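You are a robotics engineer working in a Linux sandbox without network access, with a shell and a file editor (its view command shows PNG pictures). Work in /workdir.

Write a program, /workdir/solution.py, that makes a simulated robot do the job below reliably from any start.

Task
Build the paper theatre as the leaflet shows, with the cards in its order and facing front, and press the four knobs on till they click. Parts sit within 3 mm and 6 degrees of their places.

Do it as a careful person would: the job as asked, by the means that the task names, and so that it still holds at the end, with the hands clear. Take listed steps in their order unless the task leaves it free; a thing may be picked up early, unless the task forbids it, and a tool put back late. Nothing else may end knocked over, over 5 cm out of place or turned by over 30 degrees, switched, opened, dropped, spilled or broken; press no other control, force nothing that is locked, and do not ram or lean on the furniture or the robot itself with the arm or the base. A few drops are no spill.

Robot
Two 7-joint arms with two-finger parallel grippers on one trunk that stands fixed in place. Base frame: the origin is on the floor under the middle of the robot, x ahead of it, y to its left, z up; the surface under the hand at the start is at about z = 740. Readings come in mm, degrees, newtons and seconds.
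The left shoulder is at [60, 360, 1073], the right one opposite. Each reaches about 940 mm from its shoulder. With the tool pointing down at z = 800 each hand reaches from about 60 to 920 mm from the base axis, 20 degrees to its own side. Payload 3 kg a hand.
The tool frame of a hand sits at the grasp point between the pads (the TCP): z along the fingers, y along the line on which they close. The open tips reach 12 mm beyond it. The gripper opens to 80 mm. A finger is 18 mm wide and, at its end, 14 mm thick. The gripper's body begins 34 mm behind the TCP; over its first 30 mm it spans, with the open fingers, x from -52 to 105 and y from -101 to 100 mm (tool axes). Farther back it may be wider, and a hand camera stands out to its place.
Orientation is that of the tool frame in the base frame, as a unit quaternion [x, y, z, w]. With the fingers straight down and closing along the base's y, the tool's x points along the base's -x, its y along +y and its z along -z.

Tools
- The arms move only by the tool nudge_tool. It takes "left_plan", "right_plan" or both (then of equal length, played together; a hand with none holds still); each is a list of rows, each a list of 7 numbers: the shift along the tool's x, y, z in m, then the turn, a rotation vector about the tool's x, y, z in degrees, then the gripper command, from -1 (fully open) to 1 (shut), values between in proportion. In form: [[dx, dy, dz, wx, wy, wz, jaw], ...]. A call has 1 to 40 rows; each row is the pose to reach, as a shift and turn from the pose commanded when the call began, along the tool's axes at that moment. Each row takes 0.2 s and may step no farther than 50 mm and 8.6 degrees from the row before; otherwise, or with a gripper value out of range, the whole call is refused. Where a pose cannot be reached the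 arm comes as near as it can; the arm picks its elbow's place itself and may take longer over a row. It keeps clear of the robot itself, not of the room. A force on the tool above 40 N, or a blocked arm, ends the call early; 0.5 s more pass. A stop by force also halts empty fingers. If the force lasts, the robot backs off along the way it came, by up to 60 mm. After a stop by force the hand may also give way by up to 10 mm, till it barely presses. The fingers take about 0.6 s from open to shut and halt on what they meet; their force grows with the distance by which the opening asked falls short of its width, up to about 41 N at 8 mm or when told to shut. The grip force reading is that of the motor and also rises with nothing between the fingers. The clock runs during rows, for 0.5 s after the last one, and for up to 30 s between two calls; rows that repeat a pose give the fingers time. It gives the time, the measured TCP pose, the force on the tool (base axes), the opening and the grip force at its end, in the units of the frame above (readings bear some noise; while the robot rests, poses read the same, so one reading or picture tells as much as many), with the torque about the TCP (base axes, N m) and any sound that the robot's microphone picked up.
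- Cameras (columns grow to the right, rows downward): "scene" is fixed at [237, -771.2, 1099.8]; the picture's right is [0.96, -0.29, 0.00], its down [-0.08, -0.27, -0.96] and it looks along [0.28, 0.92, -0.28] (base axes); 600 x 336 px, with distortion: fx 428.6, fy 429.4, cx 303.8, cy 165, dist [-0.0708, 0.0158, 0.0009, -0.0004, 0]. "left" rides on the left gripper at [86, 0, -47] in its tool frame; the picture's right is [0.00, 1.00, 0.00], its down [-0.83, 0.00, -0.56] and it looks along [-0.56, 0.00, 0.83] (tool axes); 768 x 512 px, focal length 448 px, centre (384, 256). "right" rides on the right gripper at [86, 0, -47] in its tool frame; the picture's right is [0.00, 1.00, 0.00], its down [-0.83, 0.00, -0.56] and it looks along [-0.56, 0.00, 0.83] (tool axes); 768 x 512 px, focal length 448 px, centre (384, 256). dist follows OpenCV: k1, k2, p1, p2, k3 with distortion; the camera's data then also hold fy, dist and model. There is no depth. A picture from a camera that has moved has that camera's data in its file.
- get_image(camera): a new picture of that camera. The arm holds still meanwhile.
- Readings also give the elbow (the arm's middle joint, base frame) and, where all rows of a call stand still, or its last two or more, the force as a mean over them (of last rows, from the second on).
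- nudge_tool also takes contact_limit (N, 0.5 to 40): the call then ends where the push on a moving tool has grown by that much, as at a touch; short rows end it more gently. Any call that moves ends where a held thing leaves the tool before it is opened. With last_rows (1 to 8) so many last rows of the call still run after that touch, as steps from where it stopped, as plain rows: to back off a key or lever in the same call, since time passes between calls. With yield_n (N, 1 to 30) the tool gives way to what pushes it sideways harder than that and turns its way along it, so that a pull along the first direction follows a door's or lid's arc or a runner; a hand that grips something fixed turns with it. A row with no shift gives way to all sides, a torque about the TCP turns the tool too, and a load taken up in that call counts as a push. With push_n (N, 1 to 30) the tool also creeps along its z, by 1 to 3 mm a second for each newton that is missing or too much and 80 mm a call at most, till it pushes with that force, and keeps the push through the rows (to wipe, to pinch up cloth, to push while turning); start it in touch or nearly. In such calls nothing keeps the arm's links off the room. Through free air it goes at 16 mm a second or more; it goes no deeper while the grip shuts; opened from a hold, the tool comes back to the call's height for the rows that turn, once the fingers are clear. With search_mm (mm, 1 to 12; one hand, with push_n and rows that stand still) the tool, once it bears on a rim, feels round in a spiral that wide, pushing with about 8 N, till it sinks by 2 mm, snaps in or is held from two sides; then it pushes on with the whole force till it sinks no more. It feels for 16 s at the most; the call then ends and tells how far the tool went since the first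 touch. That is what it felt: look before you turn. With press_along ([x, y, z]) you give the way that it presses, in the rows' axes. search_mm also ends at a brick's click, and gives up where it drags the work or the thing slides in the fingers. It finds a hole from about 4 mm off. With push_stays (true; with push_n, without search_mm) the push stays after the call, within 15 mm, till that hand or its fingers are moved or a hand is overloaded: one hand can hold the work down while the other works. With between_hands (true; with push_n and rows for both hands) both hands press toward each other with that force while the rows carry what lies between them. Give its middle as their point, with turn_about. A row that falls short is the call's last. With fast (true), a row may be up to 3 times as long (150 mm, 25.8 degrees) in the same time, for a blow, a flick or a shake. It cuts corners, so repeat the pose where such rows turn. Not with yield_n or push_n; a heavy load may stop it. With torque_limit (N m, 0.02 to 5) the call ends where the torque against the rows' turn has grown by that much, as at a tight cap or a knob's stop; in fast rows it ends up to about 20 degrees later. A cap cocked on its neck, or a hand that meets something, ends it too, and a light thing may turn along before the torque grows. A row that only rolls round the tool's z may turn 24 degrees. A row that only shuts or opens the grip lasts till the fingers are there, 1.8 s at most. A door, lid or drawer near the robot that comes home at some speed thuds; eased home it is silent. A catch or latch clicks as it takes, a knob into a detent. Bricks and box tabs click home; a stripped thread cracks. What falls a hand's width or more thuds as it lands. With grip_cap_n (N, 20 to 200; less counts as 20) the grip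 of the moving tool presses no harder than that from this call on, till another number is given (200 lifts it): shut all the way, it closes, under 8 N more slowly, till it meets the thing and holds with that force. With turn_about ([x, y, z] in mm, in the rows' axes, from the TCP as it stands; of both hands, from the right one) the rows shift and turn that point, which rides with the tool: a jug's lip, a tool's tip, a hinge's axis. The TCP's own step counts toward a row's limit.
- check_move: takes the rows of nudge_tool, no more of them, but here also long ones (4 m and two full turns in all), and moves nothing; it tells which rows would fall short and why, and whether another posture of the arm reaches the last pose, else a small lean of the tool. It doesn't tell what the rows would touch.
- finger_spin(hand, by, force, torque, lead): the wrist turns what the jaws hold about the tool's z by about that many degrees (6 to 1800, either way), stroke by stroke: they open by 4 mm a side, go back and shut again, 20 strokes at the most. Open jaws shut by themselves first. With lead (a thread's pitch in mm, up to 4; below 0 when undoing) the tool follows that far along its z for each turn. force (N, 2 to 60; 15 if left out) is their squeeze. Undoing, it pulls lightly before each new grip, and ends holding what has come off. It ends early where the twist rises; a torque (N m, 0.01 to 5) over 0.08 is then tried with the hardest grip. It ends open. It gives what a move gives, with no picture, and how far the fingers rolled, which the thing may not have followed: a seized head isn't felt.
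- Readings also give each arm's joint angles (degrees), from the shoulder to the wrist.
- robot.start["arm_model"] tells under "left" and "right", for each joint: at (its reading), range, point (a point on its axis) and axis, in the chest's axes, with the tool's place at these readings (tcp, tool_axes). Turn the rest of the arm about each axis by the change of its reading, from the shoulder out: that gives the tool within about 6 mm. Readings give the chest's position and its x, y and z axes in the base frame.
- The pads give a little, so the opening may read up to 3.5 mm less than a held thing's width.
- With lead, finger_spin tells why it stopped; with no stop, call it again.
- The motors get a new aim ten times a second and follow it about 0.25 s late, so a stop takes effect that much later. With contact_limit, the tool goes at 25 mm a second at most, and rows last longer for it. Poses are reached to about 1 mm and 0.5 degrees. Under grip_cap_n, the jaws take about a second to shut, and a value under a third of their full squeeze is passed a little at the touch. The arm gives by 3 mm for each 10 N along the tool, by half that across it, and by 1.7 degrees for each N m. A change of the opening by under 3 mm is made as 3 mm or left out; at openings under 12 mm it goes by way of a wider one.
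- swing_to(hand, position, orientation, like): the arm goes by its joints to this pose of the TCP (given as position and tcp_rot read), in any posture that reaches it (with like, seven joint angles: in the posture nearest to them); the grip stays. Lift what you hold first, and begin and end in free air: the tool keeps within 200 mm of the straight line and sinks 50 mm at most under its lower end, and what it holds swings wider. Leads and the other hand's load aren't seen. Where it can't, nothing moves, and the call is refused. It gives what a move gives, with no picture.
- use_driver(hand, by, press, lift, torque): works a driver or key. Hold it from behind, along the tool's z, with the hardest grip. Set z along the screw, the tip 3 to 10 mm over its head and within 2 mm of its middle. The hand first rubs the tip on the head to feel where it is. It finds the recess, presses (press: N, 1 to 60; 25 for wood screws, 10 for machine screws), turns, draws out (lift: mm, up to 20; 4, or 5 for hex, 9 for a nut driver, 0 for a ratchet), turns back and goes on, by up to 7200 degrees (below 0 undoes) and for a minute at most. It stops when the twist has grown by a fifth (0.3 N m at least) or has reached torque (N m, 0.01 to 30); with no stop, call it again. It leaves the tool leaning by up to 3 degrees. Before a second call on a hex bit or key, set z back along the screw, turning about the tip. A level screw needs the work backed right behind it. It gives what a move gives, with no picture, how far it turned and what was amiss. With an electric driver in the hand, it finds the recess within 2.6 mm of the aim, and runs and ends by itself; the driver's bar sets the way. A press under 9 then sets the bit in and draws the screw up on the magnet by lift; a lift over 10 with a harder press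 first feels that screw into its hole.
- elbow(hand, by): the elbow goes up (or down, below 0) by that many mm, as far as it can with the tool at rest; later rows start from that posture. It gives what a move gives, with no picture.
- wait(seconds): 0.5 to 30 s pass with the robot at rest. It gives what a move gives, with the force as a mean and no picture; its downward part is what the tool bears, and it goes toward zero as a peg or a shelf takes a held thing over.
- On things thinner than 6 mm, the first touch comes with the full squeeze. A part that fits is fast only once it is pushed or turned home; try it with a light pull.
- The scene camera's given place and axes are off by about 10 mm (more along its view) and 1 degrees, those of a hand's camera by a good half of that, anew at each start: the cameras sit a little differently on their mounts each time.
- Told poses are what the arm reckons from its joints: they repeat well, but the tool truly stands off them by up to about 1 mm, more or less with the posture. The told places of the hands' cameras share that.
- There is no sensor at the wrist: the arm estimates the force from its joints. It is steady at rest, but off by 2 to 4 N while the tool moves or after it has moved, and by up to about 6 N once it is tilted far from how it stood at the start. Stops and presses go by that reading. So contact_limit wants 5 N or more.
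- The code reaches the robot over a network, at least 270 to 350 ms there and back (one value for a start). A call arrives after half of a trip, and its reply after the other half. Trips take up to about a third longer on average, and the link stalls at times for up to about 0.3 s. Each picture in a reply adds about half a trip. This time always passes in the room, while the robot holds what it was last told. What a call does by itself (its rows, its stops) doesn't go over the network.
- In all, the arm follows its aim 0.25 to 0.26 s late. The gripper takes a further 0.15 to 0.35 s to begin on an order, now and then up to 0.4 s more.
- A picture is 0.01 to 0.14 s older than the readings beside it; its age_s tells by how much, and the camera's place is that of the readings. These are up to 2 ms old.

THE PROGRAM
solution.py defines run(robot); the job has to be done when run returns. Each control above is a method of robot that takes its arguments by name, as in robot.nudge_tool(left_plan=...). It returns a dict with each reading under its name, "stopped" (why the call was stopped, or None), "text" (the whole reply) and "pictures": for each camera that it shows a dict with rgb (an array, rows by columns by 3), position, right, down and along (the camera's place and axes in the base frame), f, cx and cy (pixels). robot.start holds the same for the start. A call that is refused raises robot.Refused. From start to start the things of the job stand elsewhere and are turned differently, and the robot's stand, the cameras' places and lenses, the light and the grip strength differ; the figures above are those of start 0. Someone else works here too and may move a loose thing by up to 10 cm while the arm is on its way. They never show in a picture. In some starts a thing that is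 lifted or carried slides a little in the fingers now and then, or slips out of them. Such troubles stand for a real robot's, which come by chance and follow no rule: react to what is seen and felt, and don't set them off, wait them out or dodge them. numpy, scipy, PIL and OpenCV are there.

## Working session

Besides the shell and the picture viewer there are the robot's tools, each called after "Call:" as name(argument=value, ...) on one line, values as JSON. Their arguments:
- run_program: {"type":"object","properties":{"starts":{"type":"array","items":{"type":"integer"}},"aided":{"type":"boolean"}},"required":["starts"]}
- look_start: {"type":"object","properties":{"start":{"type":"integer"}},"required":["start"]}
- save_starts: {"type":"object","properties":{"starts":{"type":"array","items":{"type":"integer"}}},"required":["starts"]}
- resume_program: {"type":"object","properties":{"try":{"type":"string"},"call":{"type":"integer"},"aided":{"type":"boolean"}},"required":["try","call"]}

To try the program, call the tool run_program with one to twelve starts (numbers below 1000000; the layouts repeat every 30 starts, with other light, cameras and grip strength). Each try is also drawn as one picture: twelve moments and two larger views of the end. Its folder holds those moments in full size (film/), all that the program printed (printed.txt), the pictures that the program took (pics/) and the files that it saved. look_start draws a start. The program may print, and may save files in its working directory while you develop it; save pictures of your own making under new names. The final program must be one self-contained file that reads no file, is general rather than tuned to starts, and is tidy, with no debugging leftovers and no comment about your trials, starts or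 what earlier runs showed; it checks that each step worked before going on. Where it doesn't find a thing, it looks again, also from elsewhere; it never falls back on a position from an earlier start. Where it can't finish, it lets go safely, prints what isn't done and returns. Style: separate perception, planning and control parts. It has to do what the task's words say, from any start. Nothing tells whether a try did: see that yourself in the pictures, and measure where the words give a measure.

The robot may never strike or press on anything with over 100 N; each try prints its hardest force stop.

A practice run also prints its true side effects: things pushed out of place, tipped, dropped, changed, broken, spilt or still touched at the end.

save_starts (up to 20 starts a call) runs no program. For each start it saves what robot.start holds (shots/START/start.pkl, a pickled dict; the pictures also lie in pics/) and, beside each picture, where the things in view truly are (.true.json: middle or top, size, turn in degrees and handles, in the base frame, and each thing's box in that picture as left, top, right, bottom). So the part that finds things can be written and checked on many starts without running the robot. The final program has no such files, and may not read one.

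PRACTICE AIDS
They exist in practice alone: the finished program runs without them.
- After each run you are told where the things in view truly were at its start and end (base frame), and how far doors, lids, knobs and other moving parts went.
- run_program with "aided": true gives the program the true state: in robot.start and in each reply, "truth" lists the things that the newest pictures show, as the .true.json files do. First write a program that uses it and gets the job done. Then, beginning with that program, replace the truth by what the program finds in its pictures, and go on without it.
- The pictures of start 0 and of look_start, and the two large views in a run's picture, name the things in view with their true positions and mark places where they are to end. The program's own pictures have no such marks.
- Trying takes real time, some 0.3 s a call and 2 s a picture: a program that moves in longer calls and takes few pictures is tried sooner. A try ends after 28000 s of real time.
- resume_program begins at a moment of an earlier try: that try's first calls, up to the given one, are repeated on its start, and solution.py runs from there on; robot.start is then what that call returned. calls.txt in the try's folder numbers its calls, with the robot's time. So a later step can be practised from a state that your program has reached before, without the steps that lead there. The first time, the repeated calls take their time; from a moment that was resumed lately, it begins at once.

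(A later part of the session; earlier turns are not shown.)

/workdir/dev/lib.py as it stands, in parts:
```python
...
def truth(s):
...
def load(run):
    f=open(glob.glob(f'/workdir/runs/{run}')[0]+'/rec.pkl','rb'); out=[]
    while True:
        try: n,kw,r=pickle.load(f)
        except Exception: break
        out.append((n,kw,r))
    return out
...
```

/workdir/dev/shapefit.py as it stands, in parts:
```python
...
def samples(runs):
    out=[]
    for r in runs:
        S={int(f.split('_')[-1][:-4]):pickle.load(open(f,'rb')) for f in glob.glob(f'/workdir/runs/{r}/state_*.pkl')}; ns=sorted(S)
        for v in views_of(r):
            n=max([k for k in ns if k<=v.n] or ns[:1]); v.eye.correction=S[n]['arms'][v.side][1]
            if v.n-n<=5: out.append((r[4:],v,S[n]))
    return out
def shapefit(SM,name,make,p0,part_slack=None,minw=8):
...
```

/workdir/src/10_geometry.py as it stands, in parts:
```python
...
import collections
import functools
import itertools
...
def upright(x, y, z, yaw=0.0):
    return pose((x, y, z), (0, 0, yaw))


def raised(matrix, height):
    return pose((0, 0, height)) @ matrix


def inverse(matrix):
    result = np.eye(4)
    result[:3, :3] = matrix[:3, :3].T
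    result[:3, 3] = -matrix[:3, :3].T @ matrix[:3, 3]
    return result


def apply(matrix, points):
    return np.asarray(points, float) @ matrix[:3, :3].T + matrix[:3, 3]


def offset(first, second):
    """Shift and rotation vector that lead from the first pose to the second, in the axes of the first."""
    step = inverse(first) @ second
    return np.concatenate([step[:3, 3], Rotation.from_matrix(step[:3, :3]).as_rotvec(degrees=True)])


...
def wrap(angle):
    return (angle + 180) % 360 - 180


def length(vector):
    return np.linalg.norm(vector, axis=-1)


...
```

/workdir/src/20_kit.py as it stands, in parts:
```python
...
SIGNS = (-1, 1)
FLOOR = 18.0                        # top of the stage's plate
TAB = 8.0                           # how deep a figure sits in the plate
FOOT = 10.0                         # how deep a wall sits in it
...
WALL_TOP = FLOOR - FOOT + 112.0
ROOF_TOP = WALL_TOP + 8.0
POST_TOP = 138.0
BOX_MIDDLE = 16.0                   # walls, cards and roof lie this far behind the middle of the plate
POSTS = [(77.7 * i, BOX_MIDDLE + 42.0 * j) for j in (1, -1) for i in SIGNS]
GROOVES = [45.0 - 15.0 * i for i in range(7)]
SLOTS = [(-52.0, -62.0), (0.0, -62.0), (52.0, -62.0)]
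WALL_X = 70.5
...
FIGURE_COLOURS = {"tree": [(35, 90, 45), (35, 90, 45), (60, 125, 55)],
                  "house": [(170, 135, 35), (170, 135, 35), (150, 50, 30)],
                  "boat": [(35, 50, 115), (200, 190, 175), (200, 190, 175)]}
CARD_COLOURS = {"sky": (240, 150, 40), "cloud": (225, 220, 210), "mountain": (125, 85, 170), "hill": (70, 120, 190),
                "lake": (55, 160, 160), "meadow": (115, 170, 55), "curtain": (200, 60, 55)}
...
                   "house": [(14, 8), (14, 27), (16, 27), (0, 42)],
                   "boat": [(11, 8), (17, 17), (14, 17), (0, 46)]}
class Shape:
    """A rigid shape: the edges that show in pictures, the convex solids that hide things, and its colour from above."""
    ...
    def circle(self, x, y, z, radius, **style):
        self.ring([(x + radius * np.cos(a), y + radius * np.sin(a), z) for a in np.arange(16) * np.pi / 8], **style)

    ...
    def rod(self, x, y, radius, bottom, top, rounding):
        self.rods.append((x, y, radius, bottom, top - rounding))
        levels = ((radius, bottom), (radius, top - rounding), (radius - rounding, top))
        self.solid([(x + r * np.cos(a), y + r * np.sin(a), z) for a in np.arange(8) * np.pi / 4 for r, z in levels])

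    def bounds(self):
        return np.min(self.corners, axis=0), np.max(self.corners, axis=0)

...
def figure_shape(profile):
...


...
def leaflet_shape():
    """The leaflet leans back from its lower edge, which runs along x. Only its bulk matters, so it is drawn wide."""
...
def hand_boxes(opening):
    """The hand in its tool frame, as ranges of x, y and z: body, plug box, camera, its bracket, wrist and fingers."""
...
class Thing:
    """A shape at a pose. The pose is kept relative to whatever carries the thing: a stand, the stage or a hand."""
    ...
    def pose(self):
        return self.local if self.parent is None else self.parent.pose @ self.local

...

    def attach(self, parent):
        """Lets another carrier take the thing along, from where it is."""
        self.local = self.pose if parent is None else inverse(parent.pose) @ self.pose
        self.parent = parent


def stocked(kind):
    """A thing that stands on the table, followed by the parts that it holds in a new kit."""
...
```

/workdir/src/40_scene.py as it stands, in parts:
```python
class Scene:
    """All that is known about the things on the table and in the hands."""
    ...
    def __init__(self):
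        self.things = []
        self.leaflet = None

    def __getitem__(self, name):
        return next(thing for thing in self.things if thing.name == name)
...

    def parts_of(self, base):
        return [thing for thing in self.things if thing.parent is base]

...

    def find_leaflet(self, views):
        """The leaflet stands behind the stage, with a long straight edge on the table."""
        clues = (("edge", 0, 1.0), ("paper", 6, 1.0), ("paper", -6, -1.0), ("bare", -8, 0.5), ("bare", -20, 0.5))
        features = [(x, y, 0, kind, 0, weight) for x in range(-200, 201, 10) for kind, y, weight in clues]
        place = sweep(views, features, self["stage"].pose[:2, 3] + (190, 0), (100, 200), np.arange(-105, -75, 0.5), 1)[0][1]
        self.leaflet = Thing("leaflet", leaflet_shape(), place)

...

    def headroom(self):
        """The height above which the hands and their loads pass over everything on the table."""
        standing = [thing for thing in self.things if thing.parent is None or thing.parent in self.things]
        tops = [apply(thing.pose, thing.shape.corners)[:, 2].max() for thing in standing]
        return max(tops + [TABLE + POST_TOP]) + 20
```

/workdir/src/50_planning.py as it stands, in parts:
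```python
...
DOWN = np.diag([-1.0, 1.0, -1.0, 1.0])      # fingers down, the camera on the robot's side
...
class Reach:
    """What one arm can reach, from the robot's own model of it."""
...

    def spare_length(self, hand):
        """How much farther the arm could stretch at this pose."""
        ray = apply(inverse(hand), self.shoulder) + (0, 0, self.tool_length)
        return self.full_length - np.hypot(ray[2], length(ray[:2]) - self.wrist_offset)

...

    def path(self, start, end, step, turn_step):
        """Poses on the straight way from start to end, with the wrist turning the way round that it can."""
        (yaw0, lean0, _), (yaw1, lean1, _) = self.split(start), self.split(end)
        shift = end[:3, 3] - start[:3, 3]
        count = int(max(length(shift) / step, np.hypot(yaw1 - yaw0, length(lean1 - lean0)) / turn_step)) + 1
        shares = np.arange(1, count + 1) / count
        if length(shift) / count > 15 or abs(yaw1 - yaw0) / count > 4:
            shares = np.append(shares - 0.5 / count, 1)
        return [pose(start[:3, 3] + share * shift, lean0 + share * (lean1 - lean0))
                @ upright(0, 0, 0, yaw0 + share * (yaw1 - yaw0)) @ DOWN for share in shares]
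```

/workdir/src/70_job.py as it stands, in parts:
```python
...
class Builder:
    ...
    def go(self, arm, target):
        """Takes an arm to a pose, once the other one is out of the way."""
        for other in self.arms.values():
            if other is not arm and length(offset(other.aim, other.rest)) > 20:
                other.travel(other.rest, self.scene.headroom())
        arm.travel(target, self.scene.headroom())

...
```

View /tmp/m.png

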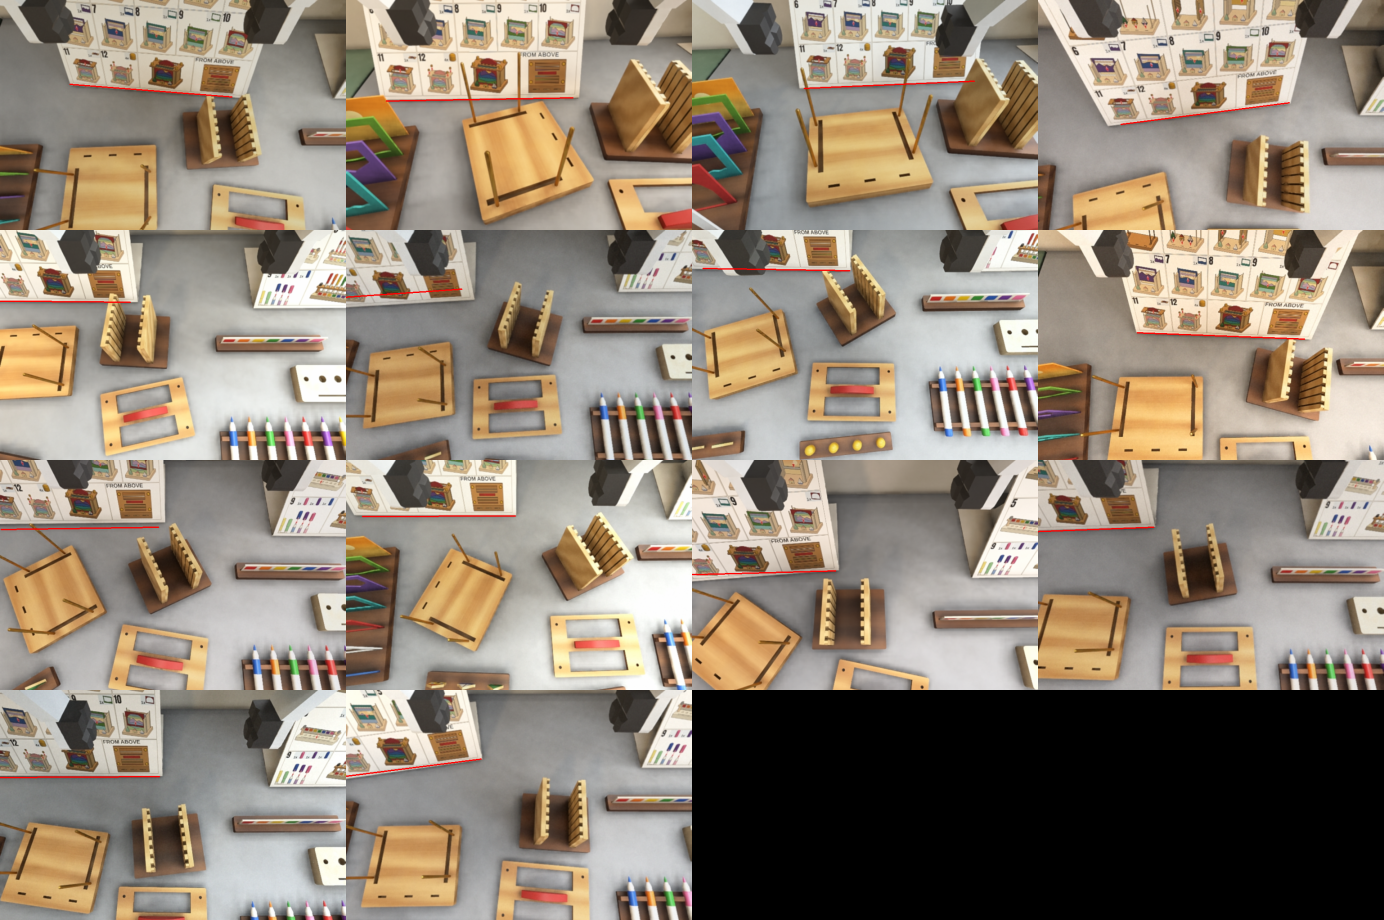

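```bash
cd /workdir && grep -h -A12 '"roof knob"' shots/9/pics/000_right.true.json | tr -d ' \n' | grep -o '"roofknob[^}]*' | head -1; cat > dev/t23.py <<'E'
from shapefit import *
SM=samples(['012_start9','013_start9','012_start14'])
def kn(r,r0,z0):
    s=Shape(); s.rod(0,0,r,0,18,4); s.circle(0,0,z0,r0); return s
shapefit(SM,'knob',kn,(8.9,9.0,0),(1,1,.3,.5,.5,.1),5)
def kn(r,r0,z0):
    s=Shape(); s.rod(0,0,r,0,18,6); s.circle(0,0,z0,r0); return s
shapefit(SM,'knob',kn,(8.9,9.0,0),(1,1,.3,.5,.5,.1),5)
E
python3 dev/t23.py
```

```text
"roofknob","centre":[436.0,-163.0,759.0],"size":[17.0,17.0,18.0],"yaw":-86.0,"tilt":0,"foot_top_z":[750.0,768.0]
knob 138 [ 8.42  8.37 -0.13] +- [0.02 0.03 0.12] support 0.57 0.93 swell 0.01 z -0.0
knob 138 [ 8.41  8.39 -0.1 ] +- [0.02 0.02 0.12] support 0.57 0.92 swell -0.0 z -0.0
```

```bash
cd /workdir && python3 - <<'E'
p='src/50_planning.py'; s=open(p).read()
a=s.index("    def spare_length("); b=s.index("    def path(")
s=s[:a]+'''    def spare_length(self, hands):
        """How much farther the arm could stretch at these poses."""
        ray = ((self.shoulder - hands[..., None, :3, 3]) @ hands[..., :3, :3])[..., 0, :]
        return self.full_length - np.hypot(ray[..., 2] + self.tool_length, length(ray[..., :2]) - self.wrist_offset)

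    def turns(self, hands):
        """The hand's yaw, counted the way the wrist can turn, and the wrist's roll from the middle of its range."""
        yaw = np.degrees(np.arctan2(-hands[..., 1, 0] - hands[..., 0, 1], hands[..., 1, 1] - hands[..., 0, 0]))
        bearing = np.degrees(np.arctan2(hands[..., 1, 3] - self.shoulder[1], hands[..., 0, 3] - self.shoulder[0]))
        roll = wrap(self.sign * (yaw - bearing) - self.roll_middle)
        return bearing + self.sign * (roll + self.roll_middle), roll

    def strain(self, hands):
        """Zero for a comfortable pose, and 1 or more for one that is out of reach."""
        spare_roll = self.roll_range - abs(self.turns(hands)[1])
        return np.maximum((45 - self.spare_length(hands)) / 41, (60 - spare_roll) / 42).clip(0) ** 2

    def split(self, hand):
        """The hand's yaw, and its lean as a rotation vector."""
        yaw = self.turns(hand)[0]
        return yaw, offset(np.eye(4), hand @ DOWN @ upright(0, 0, 0, -yaw))[3:]

'''+s[b:].replace("(yaw0, lean0, _), (yaw1, lean1, _)","(yaw0, lean0), (yaw1, lean1)")
open(p,'w').write(s)
E
cat > src/55_planner.py <<'E'
# How each kind of thing is handled: its width in the fingers, their opening around it, the grasp point in the thing,
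# the shifts and tilts within its plane that a grasp may have, and how far above its seat it enters and is let go.
Handling = collections.namedtuple("Handling", "width opening point shifts tilts entry release")
HANDLING = {"figure": Handling(4.0, 22, (0, 0, 26), (0,), (0, -9, 9, -16, 16), TAB, 0),
            "wall": Handling(13.0, 32, (0, -2.5, 100), (0, -20, 20), (0, -8, 8, -16, 16), FOOT, 0),
            "card": Handling(2.0, 18, (0, 0, 100), (0, -25, 25), (0, -8, 8, -16, 16), WALL_TOP - FLOOR, 15),
            "roof": Handling(14.0, 36, (0, 0, 25), (0,), (0, -8, 8, -16, 16), POST_TOP - WALL_TOP, 0),
            "knob": Handling(16.5, 32, (0, 0, 15), (0,), (0,), POST_TOP - ROOF_TOP, 0),
            "post": Handling(5.0, 24, (0, 0, 0), (0,), (0,), 0, 0)}
IMPOSSIBLE = 10.0                   # the cost of each hand pose that is out of reach or has no room
Transfer = collections.namedtuple("Transfer", "cost side part grasp seat")


def building_steps():
    """The steps of the leaflet. Each lists its parts: a name and the poses on the stage that are right for it."""
    steps = [[(name, [upright(x, y, FLOOR - TAB, yaw) for yaw in (0, 180)]) for name, (x, y) in zip(FIGURE_COLOURS, SLOTS)],
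             [("wall", [upright(side * WALL_X, BOX_MIDDLE, FLOOR - FOOT, -90 * side)]) for side in SIGNS]]
    steps += [[(name, [upright(0, BOX_MIDDLE + y, FLOOR)])] for name, y in zip(CARD_COLOURS, GROOVES)]
    steps += [[("roof", [upright(0, BOX_MIDDLE, WALL_TOP, yaw) for yaw in (0, 180)])]]
    return steps + [[("knob", [upright(x, y, ROOF_TOP, yaw) for yaw in range(0, 360, 30)]) for x, y in POSTS]]


def open_steps(scene):
    """What is left to do of the leaflet's steps."""
    taken = [part.seat[:3, 3] for part in scene.parts_of(scene["stage"])]
    steps = [[(name, seats) for name, seats in step if all(length(seats[0][:3, 3] - place) > 1 for place in taken)]
             for step in building_steps()]
    return [step for step in steps if step]


@functools.cache
def grasps(kind):
    """The ways to hold a thing: their costs, and the tool's poses in the thing's frame."""
    way = HANDLING[kind]
    choices = list(itertools.product(way.shifts, way.tilts, range(0, 360, 90 if kind in ("knob", "post") else 180)))
    return (np.array([(shift / 50) ** 2 + (tilt / 30) ** 2 for shift, tilt, _ in choices]),
            np.array([pose(np.add(way.point, (shift, 0, 0)), (0, tilt, 0)) @ upright(0, 0, 0, yaw) @ DOWN
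                      for shift, tilt, yaw in choices]))


def reach_cost(reach, hands):
    """How hard it is for an arm to come down to these poses."""
    strain = np.maximum(reach.strain(hands), reach.strain(raised(hands, 140)))
    return strain + IMPOSSIBLE * (strain >= 1) + 0.1 * (reach.turns(hands)[1] / 150) ** 2


def room_cost(hand, opening, points):
    """How near the hand comes to the points on its way down to a pose. The fingers may come nearer than its body."""
    boxes = hand_boxes(opening)
    boxes[:, 2, 0] = -260
    local = apply(inverse(hand), points)
    local = local[(length(local[:, :2]) < 125) & (local[:, 2] < 18), None]
    gaps = length(np.maximum(0, np.maximum(boxes[..., 0] - local, local - boxes[..., 1]))).min(axis=0, initial=99)
    crowding = max(0.0, (16 - gaps[:-6].min()) / 11, (3 - gaps[-6:].min()) / 2) ** 2
    return crowding + IMPOSSIBLE * (crowding >= 1)


def transfers(scene, reaches, name, seats):
    """For each loose part of that name and each arm: the costs, by reach alone, of all seats and grasps."""
    stage = scene["stage"]
    for part in scene.things:
        if part.name == name and part.parent is not stage:
            costs, hands = grasps(part.kind)
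            at_seats = stage.pose @ np.array(seats)[:, None] @ hands
            for side, reach in reaches.items():
                yield part, side, costs + reach_cost(reach, part.pose @ hands) + reach_cost(reach, at_seats)


def plan_transfer(scene, reaches, step):
    """The easiest way to bring one of a step's parts to its seat."""
    options = [Transfer(cost, side, part, grasps(part.kind)[1][grasp], seats[seat]) for name, seats in step
               for part, side, costs in transfers(scene, reaches, name, seats)
               for (seat, grasp), cost in np.ndenumerate(costs)]
    obstacles = functools.cache(scene.obstacles)
    best = options[0]._replace(cost=np.inf)
    for option in sorted(options, key=lambda option: option.cost):
        cost, _, part, grasp, seat = option
        way = HANDLING[part.kind]
        for hand in (grasp, part.pose @ grasp, raised(scene["stage"].pose @ seat @ grasp, way.release)):
            if cost < best.cost:
                cost += room_cost(hand, way.opening, part.shape.cloud if hand is grasp else obstacles(part))
        if cost < best.cost:
            best = option._replace(cost=cost)
    return best


E
```

```text
(no output)
```

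```bash
cd /workdir && cat > src/56_room.py <<'E'
Slide = collections.namedtuple("Slide", "cost side part grasp way")
FRICTION_RADIUS = 105.0             # of the stage on the table: it tells how the stage turns when a post is pulled


def slides(scene, base):
    """Ways along which a thing can be slid over the table: its poses, and what it may be held by for that."""
    shares = np.linspace(0, 1, 6)
    pulls = [distance * upright(0, 0, 0, bearing)[:3, 0] for distance in (22, 43, 70, 100) for bearing in range(0, 360, 30)]
    kinds = ("wall", "roof") if base.kind == "stage" else ("wall", "card", "figure")
    handles = [part for part in scene.parts_of(base) if part.kind in kinds]
    for pull, turn in itertools.product([np.zeros(3)] + pulls, (0, -14, 14, -26, 26)) if handles else []:
        yield [pose(share * pull) @ base.pose @ upright(0, 0, 0, share * turn) for share in shares], handles
    for (x, y), pull in itertools.product(POSTS, pulls) if base.kind == "stage" else []:
        way = [base.pose]
        for share in np.diff(shares):
            post = apply(way[-1], (x, y, 0))
            lever = post - way[-1][:3, 3]
            turn = np.degrees(np.cross(lever, share * pull)[2] / (lever @ lever + FRICTION_RADIUS ** 2))
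            way.append(pose(post + share * pull, (0, 0, turn)) @ pose(-post) @ way[-1])
        yield way, [Thing("post", Shape(), upright(x, y, POST_TOP - depth), base) for depth in (18, 3)]


def slide_cost(scene, base, way):
    """What speaks against sliding a thing along a way: things in the way, and ending far from where it stood."""
    if not all(scene.has_room(base, place) for place in way[2:]):
        return np.inf
    moved, away = (length(offset(start, way[-1]).reshape(2, 3)) / (45, 27) for start in (way[0], base.seat))
    return 0.6 + 0.15 * moved.sum() + (away.max() > 1) * (0.5 if base.kind == "stage" else 5)


def outlook(scene, reaches, steps):
    """How hard these steps will be, by reach alone."""
    costs = [min(costs.min() for _, _, costs in transfers(scene, reaches, *job)) for step in steps for job in step]
    return 0.25 * np.minimum(costs, 3 + np.array(costs) / 20).sum()


def best_handle(scene, reaches, way, handles):
    """The easiest way to hold a thing while it slides along a way."""
    best = Slide(IMPOSSIBLE, None, None, None, way)
    for part, (side, reach) in itertools.product(handles, reaches.items()):
        costs, hands = grasps(part.kind)
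        opening, base = HANDLING[part.kind].opening, part.parent
        for cost, grasp in zip(costs + reach_cost(reach, np.array(way)[:, None] @ part.local @ hands).max(axis=0), hands):
            if cost < best.cost:
                cost += room_cost(part.pose @ grasp, opening, scene.obstacles(part))
                cost += room_cost(way[-1] @ part.local @ grasp, opening, scene.obstacles(base, *scene.parts_of(base)))
            if cost < best.cost - 0.05:
                best = Slide(cost, side, part, grasp, way)
    return best


def plan_slide(scene, reaches, steps, transfer):
    """A slide of the stage or of a stand that makes an awkward transfer easier, or None."""
    options = []
    for base in filter(None, (scene["stage"], transfer.part.parent)):
        for way, handles in list(slides(scene, base)):
            cost = slide_cost(scene, base, way)
            if cost < np.inf:
                with scene.supposing(base, way[-1]):
                    cost += outlook(scene, reaches, steps)
                    least = min(costs.min() for job in steps[0] for _, _, costs in transfers(scene, reaches, *job))
                options.append((cost + least, cost, base, way, handles))
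    best, lowest = None, transfer.cost + outlook(scene, reaches, steps)
    for bound, cost, base, way, handles in sorted(options, key=lambda option: option[0]):
        if bound >= lowest:
            break
        with scene.supposing(base, way[-1]):
            cost += plan_transfer(scene, reaches, steps[0]).cost
        slide = best_handle(scene, reaches, way, handles if cost < lowest else [])
        if slide.part is not None and cost + slide.cost / 2 < lowest:
            best, lowest = slide, cost + slide.cost / 2
    return best


E
python3 - <<'E'
p='src/40_scene.py'; s=open(p).read()
s=s.replace('''        self.leaflet = None
''','''        self.leaflet = None
        self.field = None           # corners of the part of the table that the kit takes up
''',1)
s=s.replace('''    def find_leaflet(self, views):
        """The leaflet stands behind the stage, with a long straight edge on the table."""
''','''    def stake_out(self, views):
        """Notes where the kit stands, and finds the leaflet behind the stage by its long edge on the table."""
        for base in self.bases():
            base.seat = base.pose
        corners = np.vstack([base.footprint(base.pose, 12) for base in self.bases()])
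        self.field = corners.min(axis=0), corners.max(axis=0)
''')
s=s.replace('''    def parts_of(self, base):''','''    def bases(self):
        return [thing for thing in self.things if thing.parent is None]

    def parts_of(self, base):''')
s=s.replace('''    def headroom(self):''','''    def has_room(self, base, place):
        """Whether a thing could stand at this place without touching the others."""
        corners = base.footprint(place, 4)
        field = np.minimum(self.field[0], base.footprint(base.pose, 6).min(axis=0)), \\
            np.maximum(self.field[1], base.footprint(base.pose, 6).max(axis=0))
        return np.all((corners >= field[0]) & (corners <= field[1])) and not any(
            cv2.intersectConvexConvex(corners, other.footprint(other.pose, 4))[0] > 0
            for other in self.bases() + [self.leaflet] if other is not base)

    @contextlib.contextmanager
    def supposing(self, base, place):
        before, base.local = base.local, place
        yield
        base.local = before

    def headroom(self):''')
open(p,'w').write(s)
p='src/20_kit.py'; s=open(p).read()
s=s.replace('''    def attach(self, parent):''','''    def footprint(self, place, margin):
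        """The corners of what the thing would cover of the table at a place."""
        low, high = self.shape.bounds()
        (x0, y0, _), (x1, y1, _) = low - margin, high + margin
        return apply(place, [(x0, y0, 0), (x1, y0, 0), (x1, y1, 0), (x0, y1, 0)])[:, :2].astype(np.float32)

    def attach(self, parent):''')
open(p,'w').write(s)
p='src/10_geometry.py'; s=open(p).read()
s=s.replace("import functools","import contextlib\nimport functools"); open(p,'w').write(s)
E
cat > dev/t15.py <<'E'
from lib import *
def ideal(s):
    d=pickle.load(open(f'/workdir/shots/{s%30}/start.pkl','rb')); tr=truth(s); sc=Scene()
    for k in tr:
        f=stocked(k); f[0].local=f[0].seat=tr[k]; sc.things+=f
    for p,n in zip(sc.parts_of(sc['card rack']),['hill','cloud','curtain','lake','mountain','meadow','sky']): p.name=n
    for p,n in zip(sc.parts_of(sc['figure stand']),['house','boat','tree']): p.name=n; p.shape=figure_shape(FIGURE_PROFILES[n])
    c=np.vstack([b.footprint(b.pose,12) for b in sc.bases()]); sc.field=c.min(0),c.max(0)
    sc.leaflet=Thing('leaflet',leaflet_shape(),upright(c[:,0].max()+10,tr['stage'][1,3],740,-90))
    return sc,{h:Reach(h,d) for h in('left','right')}
if __name__=='__main__':
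  for s in (map(int,sys.argv[1:]) if sys.argv[1:] else range(30)):
    sc,R=ideal(s); out=[]; t0=time.time(); rng=np.random.default_rng(s); when=rng.integers(17) if s>=30 else -1; k=0
    while steps:=open_steps(sc):
        if k==when:
            b=sc['stage'] if rng.random()<.6 else rng.choice(sc.bases())
            for _ in range(200):
                d=rng.uniform(-70,70,3)*(1,1,0); M=pose(d)@b.pose
                if sc.has_room(b,M) and length(d)>30: b.local=b.seat=M; out.append(f'[moved {b.name} {d[:2].round()}]'); break
        k+=1
        for _ in range(5):
            plan=plan_transfer(sc,R,steps[0]); sl=plan.cost>1.0 and plan_slide(sc,R,steps,plan)
            if not sl: break
            b=sl.part.parent; b.local=sl.way[-1]; o=offset(b.seat,b.pose); out.append(f'<{b.name[:5]} {sl.part.kind} {length(o[:3]):.0f}mm {o[5]:.0f}>')
        out.append('NONE' if plan.cost>=10 else f"{plan.side[0]}{plan.cost*10:.0f}")
        plan.part.parent=sc['stage']; plan.part.local=plan.part.seat=plan.seat
    print(f'{s:2}',' '.join(out),f'{time.time()-t0:.0f}s')
E
python3 dev/t15.py
```

```text
Still running in the background as job /tmp/bash_jobs.1000/b567c9f97233 (pid 4017).
```

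```bash
cd /workdir; cat /tmp/bash_jobs.1000/b567c9f97233/stdout | cut -c1-220 | tail -70; cat /tmp/bash_jobs.1000/b567c9f97233/stderr | tail; wc -l src/*
```

```text
 0 r0 r15 <stage post 23mm 12> r13 r1 <stage wall 39mm 26> r1 l1 r1 l1 r0 l1 l2 l2 l0 r0 r0 r0 l0 36s
 1 l1 <stage post 44mm 18> r12 <stage post 27mm 19> l19 r1 r4 l2 l1 l1 l1 l1 l1 l1 l0 l0 l0 l1 r6 28s
 2 r0 <stage post 76mm 22> l13 <figur figure 43mm 14> r14 r1 r2 <card  card 43mm 14> l3 l3 l3 l1 l0 l0 l0 r4 l0 l0 r0 <stage roof 93mm -4> r0 14s
 3 <stage post 13mm -6> l0 r16 <stage post 10mm -5> r14 r1 r2 l9 l11 l10 l12 l10 l9 l10 r0 l0 l0 l0 r0 26s
 4 l0 r11 <stage post 16mm 5> l13 r1 r1 l0 l0 l0 l0 l0 l0 l0 r0 l0 l0 r0 r0 17s
 5 r0 <stage post 39mm -19> l13 l13 r1 r2 l3 l3 l3 l3 l3 l3 l3 r0 l0 l0 l0 l0 24s
 6 l6 <stage post 45mm -18> r11 l18 r2 <wall  wall 43mm -26> r10 <card  card 43mm 0> l2 l0 l0 l0 l0 l0 l0 r1 l0 l0 l0 r1 22s
 7 l4 l13 <stage post 34mm 9> l12 r1 r6 l3 l3 l3 l4 l4 l4 l5 l0 l0 l0 l3 l7 24s
 8 <stage post 24mm -12> r0 l13 <stage post 27mm -9> r12 r1 r1 l0 l0 l0 l0 l0 l0 l0 r0 l0 r0 r0 r0 34s
 9 l6 r11 l14 r1 r2 l0 l0 l0 r0 l0 l0 l0 r0 l0 l0 l0 r0 13s
10 r3 r12 l13 r1 r1 l0 l0 l0 l0 l0 l0 l0 l0 r0 l0 r0 l0 20s
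11 r0 <stage post 55mm -27> r11 r13 r1 r1 l1 l1 l1 l1 l2 l6 <stage post 13mm -27> l2 r0 r0 r0 r0 r0 14s
12 r0 r11 <stage post 12mm 6> l13 r2 r6 l0 l0 l0 r0 l0 l0 l0 r0 r0 l0 l0 l0 22s
13 r0 <stage post 38mm 19> r11 r13 r1 <stage wall 38mm 45> r1 r2 r1 r1 r1 r1 r1 r1 r0 l0 l0 r0 r0 23s
14 r0 r13 r14 r1 r2 l0 l0 l0 l0 l0 l0 l0 r0 l0 l0 l0 l0 13s
15 l6 r12 r14 r1 r1 l11 l9 l8 l9 l8 l8 l9 r0 l0 l0 r0 r0 12s
16 r0 r11 <stage post 22mm -0> l13 r1 <stage post 19mm 11> r2 l0 r0 l0 r0 l0 l0 r0 l0 l0 l0 l0 l0 23s
17 <stage post 94mm -12> r2 <stage post 120mm -17> l14 <stage post 105mm -22> r20 r1 r4 l3 l0 l0 l0 l0 l0 l0 r0 l0 r0 r6 <stage roof 119mm 4> r8 19s
18 l7 <stage post 37mm -7> r11 <stage post 32mm -26> r14 r1 r2 l0 l0 l0 r0 l0 l0 l0 r0 l0 l0 l2 r5 21s
19 r0 <stage post 44mm 18> r13 r18 r1 r1 l7 r0 l4 r0 l0 l0 r0 r0 l0 r0 r0 <stage roof 98mm 18> r0 15s
20 r3 r14 <stage post 25mm 11> r12 r1 r1 <stage post 45mm 15> l7 r0 l2 r0 l1 l1 r0 r0 r0 r0 r0 r2 32s
21 r0 <stage post 41mm 18> r11 r13 r1 r1 r6 r5 r5 r5 r5 r5 r5 r0 l0 l0 l0 r0 14s
22 l0 l13 <stage post 29mm 10> l13 r1 r1 l0 l0 l0 l0 l0 l0 l0 r0 r0 r0 l0 r0 29s
23 <figur figure 22mm -26> l1 l13 l12 r1 <stage post 43mm 1> r2 l9 <card  card 43mm -26> l2 l3 l2 l2 l3 l2 l0 l0 l0 l0 r0 26s
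24 r0 l11 <stage post 35mm 8> l13 r1 r1 l1 r0 l0 r0 r0 l0 r0 r0 r0 r0 r0 r0 17s
25 r0 l11 l13 r1 <stage post 36mm 8> r1 l3 l0 l0 r0 l0 l0 l0 r0 l0 l0 r0 r0 17s
26 r0 r11 r13 r1 <stage post 42mm -3> r2 l1 l1 l1 l1 l1 l1 l1 r0 l0 l0 l0 l0 19s
27 r1 <stage post 22mm -1> r11 <stage post 30mm 18> l13 r1 <stage post 38mm -9> r1 l0 l0 l0 r0 l0 l0 l0 r0 l0 l0 l0 l0 34s
28 l0 <stage post 27mm 11> l11 <figur figure 43mm 0> l13 r1 r1 <stage wall 44mm 25> l6 r0 l3 r0 l0 l0 l0 r0 r0 r0 r0 r4 15s
29 r0 <stage post 31mm -10> r11 l13 r1 r5 l0 l0 l0 l0 l0 l0 l0 l0 l0 l0 r0 r1 18s
   81 src/10_geometry.py
  241 src/20_kit.py
  330 src/30_perception.py
  165 src/40_scene.py
   67 src/50_planning.py
   86 src/55_planner.py
   74 src/56_room.py
  114 src/60_control.py
  223 src/70_job.py
   37 src/90_dev.py
 1418 total
```

```bash
cd /workdir; cat src/10_geometry.py src/20_kit.py
```

```text
"""Builds the paper theatre with two arms and their hand cameras.

The file has five parts: the kit (shapes and places), perception, planning, control and the job itself.
Lengths are in mm, angles in degrees, and a pose is a 4 x 4 matrix.
"""
import collections
import contextlib
import functools
import itertools

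import cv2
import numpy as np
from scipy.linalg import block_diag
from scipy.optimize import least_squares, linear_sum_assignment
from scipy.spatial import ConvexHull
from scipy.spatial.transform import Rotation

# ======================================================================================================================
# Poses
# ======================================================================================================================


def pose(shift=(0, 0, 0), turn=(0, 0, 0)):
    """The pose with this origin and this rotation vector."""
    matrix = np.eye(4)
    matrix[:3, :3] = cv2.Rodrigues(np.radians(np.asarray(turn, float)))[0]
    matrix[:3, 3] = shift
    return matrix


def upright(x, y, z, yaw=0.0):
    return pose((x, y, z), (0, 0, yaw))


def raised(matrix, height):
    return pose((0, 0, height)) @ matrix


def inverse(matrix):
    result = np.eye(4)
    result[:3, :3] = matrix[:3, :3].T
    result[:3, 3] = -matrix[:3, :3].T @ matrix[:3, 3]
    return result


def apply(matrix, points):
    return np.asarray(points, float) @ matrix[:3, :3].T + matrix[:3, 3]


def offset(first, second):
    """Shift and rotation vector that lead from the first pose to the second, in the axes of the first."""
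    step = inverse(first) @ second
    return np.concatenate([step[:3, 3], Rotation.from_matrix(step[:3, :3]).as_rotvec(degrees=True)])


def between(first, second, share):
    step = share * offset(first, second)
    return first @ pose(step[:3], step[3:])


def yaw_of(matrix):
    return float(np.degrees(np.arctan2(matrix[1, 0], matrix[0, 0])))


def levelled(matrix, height):
    return upright(*matrix[:2, 3], height, yaw_of(matrix))


def wrap(angle):
    return (angle + 180) % 360 - 180


def length(vector):
    return np.linalg.norm(vector, axis=-1)


def unit(vector):
    vector = np.asarray(vector, float)
    return vector / np.maximum(length(vector), 1e-12)[..., None]


# ======================================================================================================================
# The kit: shapes of the parts and their places
# ======================================================================================================================

TABLE = 740.0
SIGNS = (-1, 1)
FLOOR = 18.0                        # top of the stage's plate
TAB = 8.0                           # how deep a figure sits in the plate
FOOT = 10.0                         # how deep a wall sits in it
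WALL_LEAN = 2.8                     # a wall that nothing holds leans this far towards its ribs
WALL_TOP = FLOOR - FOOT + 112.0
ROOF_TOP = WALL_TOP + 8.0
POST_TOP = 138.0
BOX_MIDDLE = 16.0                   # walls, cards and roof lie this far behind the middle of the plate
POSTS = [(77.7 * i, BOX_MIDDLE + 42.0 * j) for j in (1, -1) for i in SIGNS]
GROOVES = [45.0 - 15.0 * i for i in range(7)]
SLOTS = [(-52.0, -62.0), (0.0, -62.0), (52.0, -62.0)]
WALL_X = 70.5

# As the leaflet shows them: the figures from left to right and the cards from back to front, with their colours.
FIGURE_COLOURS = {"tree": [(35, 90, 45), (35, 90, 45), (60, 125, 55)],
                  "house": [(170, 135, 35), (170, 135, 35), (150, 50, 30)],
                  "boat": [(35, 50, 115), (200, 190, 175), (200, 190, 175)]}
CARD_COLOURS = {"sky": (240, 150, 40), "cloud": (225, 220, 210), "mountain": (125, 85, 170), "hill": (70, 120, 190),
                "lake": (55, 160, 160), "meadow": (115, 170, 55), "curtain": (200, 60, 55)}
# Where these colours are: rows of points (distances from the middle, height) and the depth of the face.
PAINT = {"figure": (FIGURE_COLOURS, [((5, 7, 9), 13), ((2, 3, 4), 23), ((2, 3), 31)], 2.2),
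         "card": (CARD_COLOURS, [((10, 20, 30, 40, 50, 60), 95)], 1.4)}
FIGURE_PROFILES = {"tree": [(11, 8), (11, 11), (15, 15.7), (0, 50)],
                   "house": [(14, 8), (14, 27), (16, 27), (0, 42)],
                   "boat": [(11, 8), (17, 17), (14, 17), (0, 46)]}


class Shape:
    """A rigid shape: the edges that show in pictures, the convex solids that hide things, and its colour from above."""

    def __init__(self, tone=None):
        self.edges = []             # start, end, direction of the darker side (zero where unknown)
        self.rods = []              # upright cylinders: x, y, radius, bottom, top
        self.solids = []            # half spaces: outward normals, distances
        self.corners = []
        self.patches = []           # points of the top face, which has the given tone
        self.tone = tone

    def line(self, start, end, dark=(0, 0, 0)):
        self.edges.append((start, end, dark))

    def ring(self, points, hole=False, trim=0.0):
        points = np.array(points, float)
        for start, end in zip(points, np.roll(points, -1, axis=0)):
            cut = trim * unit(end - start)
            self.line(start + cut, end - cut, hole * unit(points.mean(axis=0) - (start + end) / 2))

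    def rectangle(self, x, y, z, half_x, half_y, **style):
        self.ring([(x + i * half_x, y + j * half_y, z) for i, j in ((-1, -1), (1, -1), (1, 1), (-1, 1))], **style)

    def circle(self, x, y, z, radius, **style):
        self.ring([(x + radius * np.cos(a), y + radius * np.sin(a), z) for a in np.arange(16) * np.pi / 8], **style)

    def solid(self, corners):
        planes = np.unique(ConvexHull(corners).equations.round(6), axis=0)
        self.solids.append((planes[:, :3], -planes[:, 3]))
        self.corners.extend(corners)

    def box(self, xs, ys, zs):
        self.solid(list(itertools.product(xs, ys, zs)))

    def rod(self, x, y, radius, bottom, top, rounding):
        self.rods.append((x, y, radius, bottom, top - rounding))
        levels = ((radius, bottom), (radius, top - rounding), (radius - rounding, top))
        self.solid([(x + r * np.cos(a), y + r * np.sin(a), z) for a in np.arange(8) * np.pi / 4 for r, z in levels])

    def bounds(self):
        return np.min(self.corners, axis=0), np.max(self.corners, axis=0)

    def hull(self):
        low, high = self.bounds()
        return np.vstack([np.eye(3), -np.eye(3)]), np.concatenate([high, -low])

    def cloud(self):
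        """Points along all edges and rods, for judging distances."""
        lines = [edge[:2] for edge in self.edges]
        lines += [((x + i * r, y + j * r, low), (x + i * r, y + j * r, high + 2))
                  for x, y, r, low, high in self.rods for i, j in ((1, 0), (-1, 0), (0, 1), (0, -1))]
        return np.vstack([self.corners] + [np.linspace(a, b, 2 + int(length(np.subtract(b, a)) / 4))
                                           for a, b in lines])


def slab_shape(half_x, half_y, height, tone="dark"):
    shape = Shape(tone)
    shape.rectangle(0, 0, height, half_x, half_y, trim=3.0)
    shape.box((-half_x, half_x), (-half_y, half_y), (0, height))
    shape.patches = [(x, y, height) for x in np.linspace(5 - half_x, half_x - 5, 2 + int(half_x / 14))
                     for y in np.linspace(5 - half_y, half_y - 5, 2 + int(half_y / 14))]
    return shape


def stage_shape():
    """The front of the stage is towards its -y."""
    shape = slab_shape(90, 80, FLOOR, "light")
    for x, y in SLOTS:
        shape.rectangle(x, y, FLOOR, 8.2, 2.15, hole=True)
    for side in SIGNS:
        shape.rectangle(side * WALL_X, BOX_MIDDLE, FLOOR, 4.15, 54.25, hole=True)
    for x, y in POSTS:
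        shape.rod(x, y, 2.45, FLOOR, POST_TOP, 1.5)
    return shape


def flat_shape(half_outline, thickness):
    """Flat parts stand on their origin, with x along the foot and y through the faces."""
    shape = Shape()
    outline = half_outline + [(-x, z) for x, z in half_outline[::-1] if x]
    faces = (-thickness / 2, thickness / 2)
    for y in faces:
        shape.ring([(x, y, z) for x, z in outline])
    for x, z in outline:
        shape.line(*[(x, y, z) for y in faces])
    for low, high in zip(half_outline, half_outline[1:]):
        if high[1] > low[1]:
            shape.solid([(i * x, y, z) for x, z in (low, high) for i in SIGNS for y in faces])
    return shape


def figure_shape(profile):
    return flat_shape([(6.8, 0), (8, 1.2), (8, TAB)] + profile, 4.1)


def card_shape():
    return flat_shape([(62.5, 0), (65.5, 5), (65.5, 100)], 2.4)


def wall_shape():
    """The ribs are on the -y side, and they taper at the top."""
    shape = flat_shape([(52, 0), (54, 2), (54, 112)], 8)
    borders = [54.0] + [groove + i * 1.4 for groove in GROOVES for i in (1, -1)] + [-54.0]
    for high, low in zip(borders[::2], borders[1::2]):
        profile = [(low, FOOT), (low, 108), (low + 1.4, 112), (high - 1.4, 112), (high, 108), (high, FOOT)]
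        shape.ring([(x, -9, z) for x, z in profile])
        for x, z in profile:
            if z != 108:
                shape.line((x, -9, z), (x, -4, z))
        shape.solid([(x, y, z) for x, z in profile for y in (-9, -3.5)])
    return shape


def roof_shape():
    shape = Shape("light")
    shape.rectangle(0, 0, 8, 90, 60, trim=3.0)
    shape.box((-90, 90), (-13, 13), (0, 8))
    for side in SIGNS:
        shape.rectangle(0, side * 32, 8, 58, 19)
        shape.box((side * 58, side * 90), (-60, 60), (0, 8))
        shape.box((-90, 90), (side * 51, side * 60), (0, 8))
        shape.patches += [(side * x, y, 8) for x in (64, 85) for y in range(-54, 55, 18)]
        shape.patches += [(x, side * 55.5, 8) for x in range(-45, 46, 18)]
    for x, y in POSTS:
        shape.circle(x, y - BOX_MIDDLE, 8, 3.0, hole=True)
    crest = [(-45, 8), (-45, 18), (-20, 36), (0, 40), (20, 36), (45, 18), (45, 8)]
    for y in (-7, 7):
        shape.ring([(x, y, z) for x, z in crest])
    for x in (-45, 45):
        shape.line((x, -7, 8), (x, 7, 8))
    shape.solid([(x, y, z) for x, z in crest for y in (-7, 7)])
    return shape


def knob_shape():
    shape = Shape()
    shape.rod(0, 0, 8.5, 0, 18, 4)
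    shape.circle(0, 0, 0, 8.55)
    return shape


def leaflet_shape():
    """The leaflet leans back from its lower edge, which runs along x. Only its bulk matters, so it is drawn wide."""
    shape = Shape()
    for z in range(0, 270, 12):
        shape.line((-320, 0.57 * z, z), (320, 0.57 * z, z))
    shape.solid([(x, y, z) for x in (-320, 320) for y, z in ((0, 0), (150, 0), (150, 264))])
    return shape


def hand_boxes(opening):
    """The hand in its tool frame, as ranges of x, y and z: body, plug box, camera, its bracket, wrist and fingers."""
    boxes = [((-21, 21), (-102, 101), (-112, -34)), ((-53, -21), (-18, 18), (-82, -41)),
             ((72, 106), (-17, 17), (-78, -40)), ((21, 80), (-8, 8), (-95, -60)), ((-32, 32), (-40, 40), (-112, -64)),
             ((-46, 46), (-46, 46), (-260, -96))]
    for side in SIGNS:
        for half_x, inner, outer, zs in ((9.2, 0, 14.5, (-6, 12)), (10, 6, 20, (-15, -6)), (11, 10, 27, (-34, -15))):
            boxes.append(((-half_x, half_x), sorted(side * (opening / 2 + y) for y in (inner, outer)), zs))
    return np.array(boxes, float)


class Thing:
    """A shape at a pose. The pose is kept relative to whatever carries the thing: a stand, the stage or a hand."""

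    def __init__(self, kind, shape, local=None, parent=None, name=None):
        self.kind, self.name, self.shape, self.parent = kind, name or kind, shape, parent
        self.local = self.seat = np.eye(4) if local is None else local

    @property
    def pose(self):
        return self.local if self.parent is None else self.parent.pose @ self.local

    def carries(self, thing):
        return thing is not None and (thing is self or self.carries(thing.parent))

    def footprint(self, place, margin):
        """The corners of what the thing would cover of the table at a place."""
        low, high = self.shape.bounds()
        (x0, y0, _), (x1, y1, _) = low - margin, high + margin
        return apply(place, [(x0, y0, 0), (x1, y0, 0), (x1, y1, 0), (x0, y1, 0)])[:, :2].astype(np.float32)

    def attach(self, parent):
        """Lets another carrier take the thing along, from where it is."""
        self.local = self.pose if parent is None else inverse(parent.pose) @ self.pose
        self.parent = parent


def stocked(kind):
    """A thing that stands on the table, followed by the parts that it holds in a new kit."""
    if kind == "stage":
        return [Thing(kind, stage_shape())]
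    if kind == "roof":
        return [Thing(kind, roof_shape())]
    size, slot, part, shape, places = {
        "card rack": ((75, 144.9, 16.8), (66.75, 1.4), "card", card_shape(), [(0, 42 * i, 5) for i in range(-3, 4)]),
        "wall stand": ((75, 62.5, 14.6), (4.2, 54.8), "wall", wall_shape(), [(40 * i, 0, 5, -90 * i) for i in SIGNS]),
        "figure stand": ((80.1, 20, 13.7), (8.75, 2.15), "figure", figure_shape(FIGURE_PROFILES["boat"]),
                         [(55 * i, 0, 6) for i in (-1, 0, 1)]),
        "knob strip": ((89.8, 15.8, 9.2), None, "knob", knob_shape(), [(45 * i - 67.5, 0, 10) for i in range(4)]),
    }[kind]
    stand = Thing(kind, slab_shape(*size))
    for place in places if slot else []:
        stand.shape.rectangle(*place[:2], size[2], *slot, hole=True)
    return [stand] + [Thing(part, shape, upright(*place), stand) for place in places]
```

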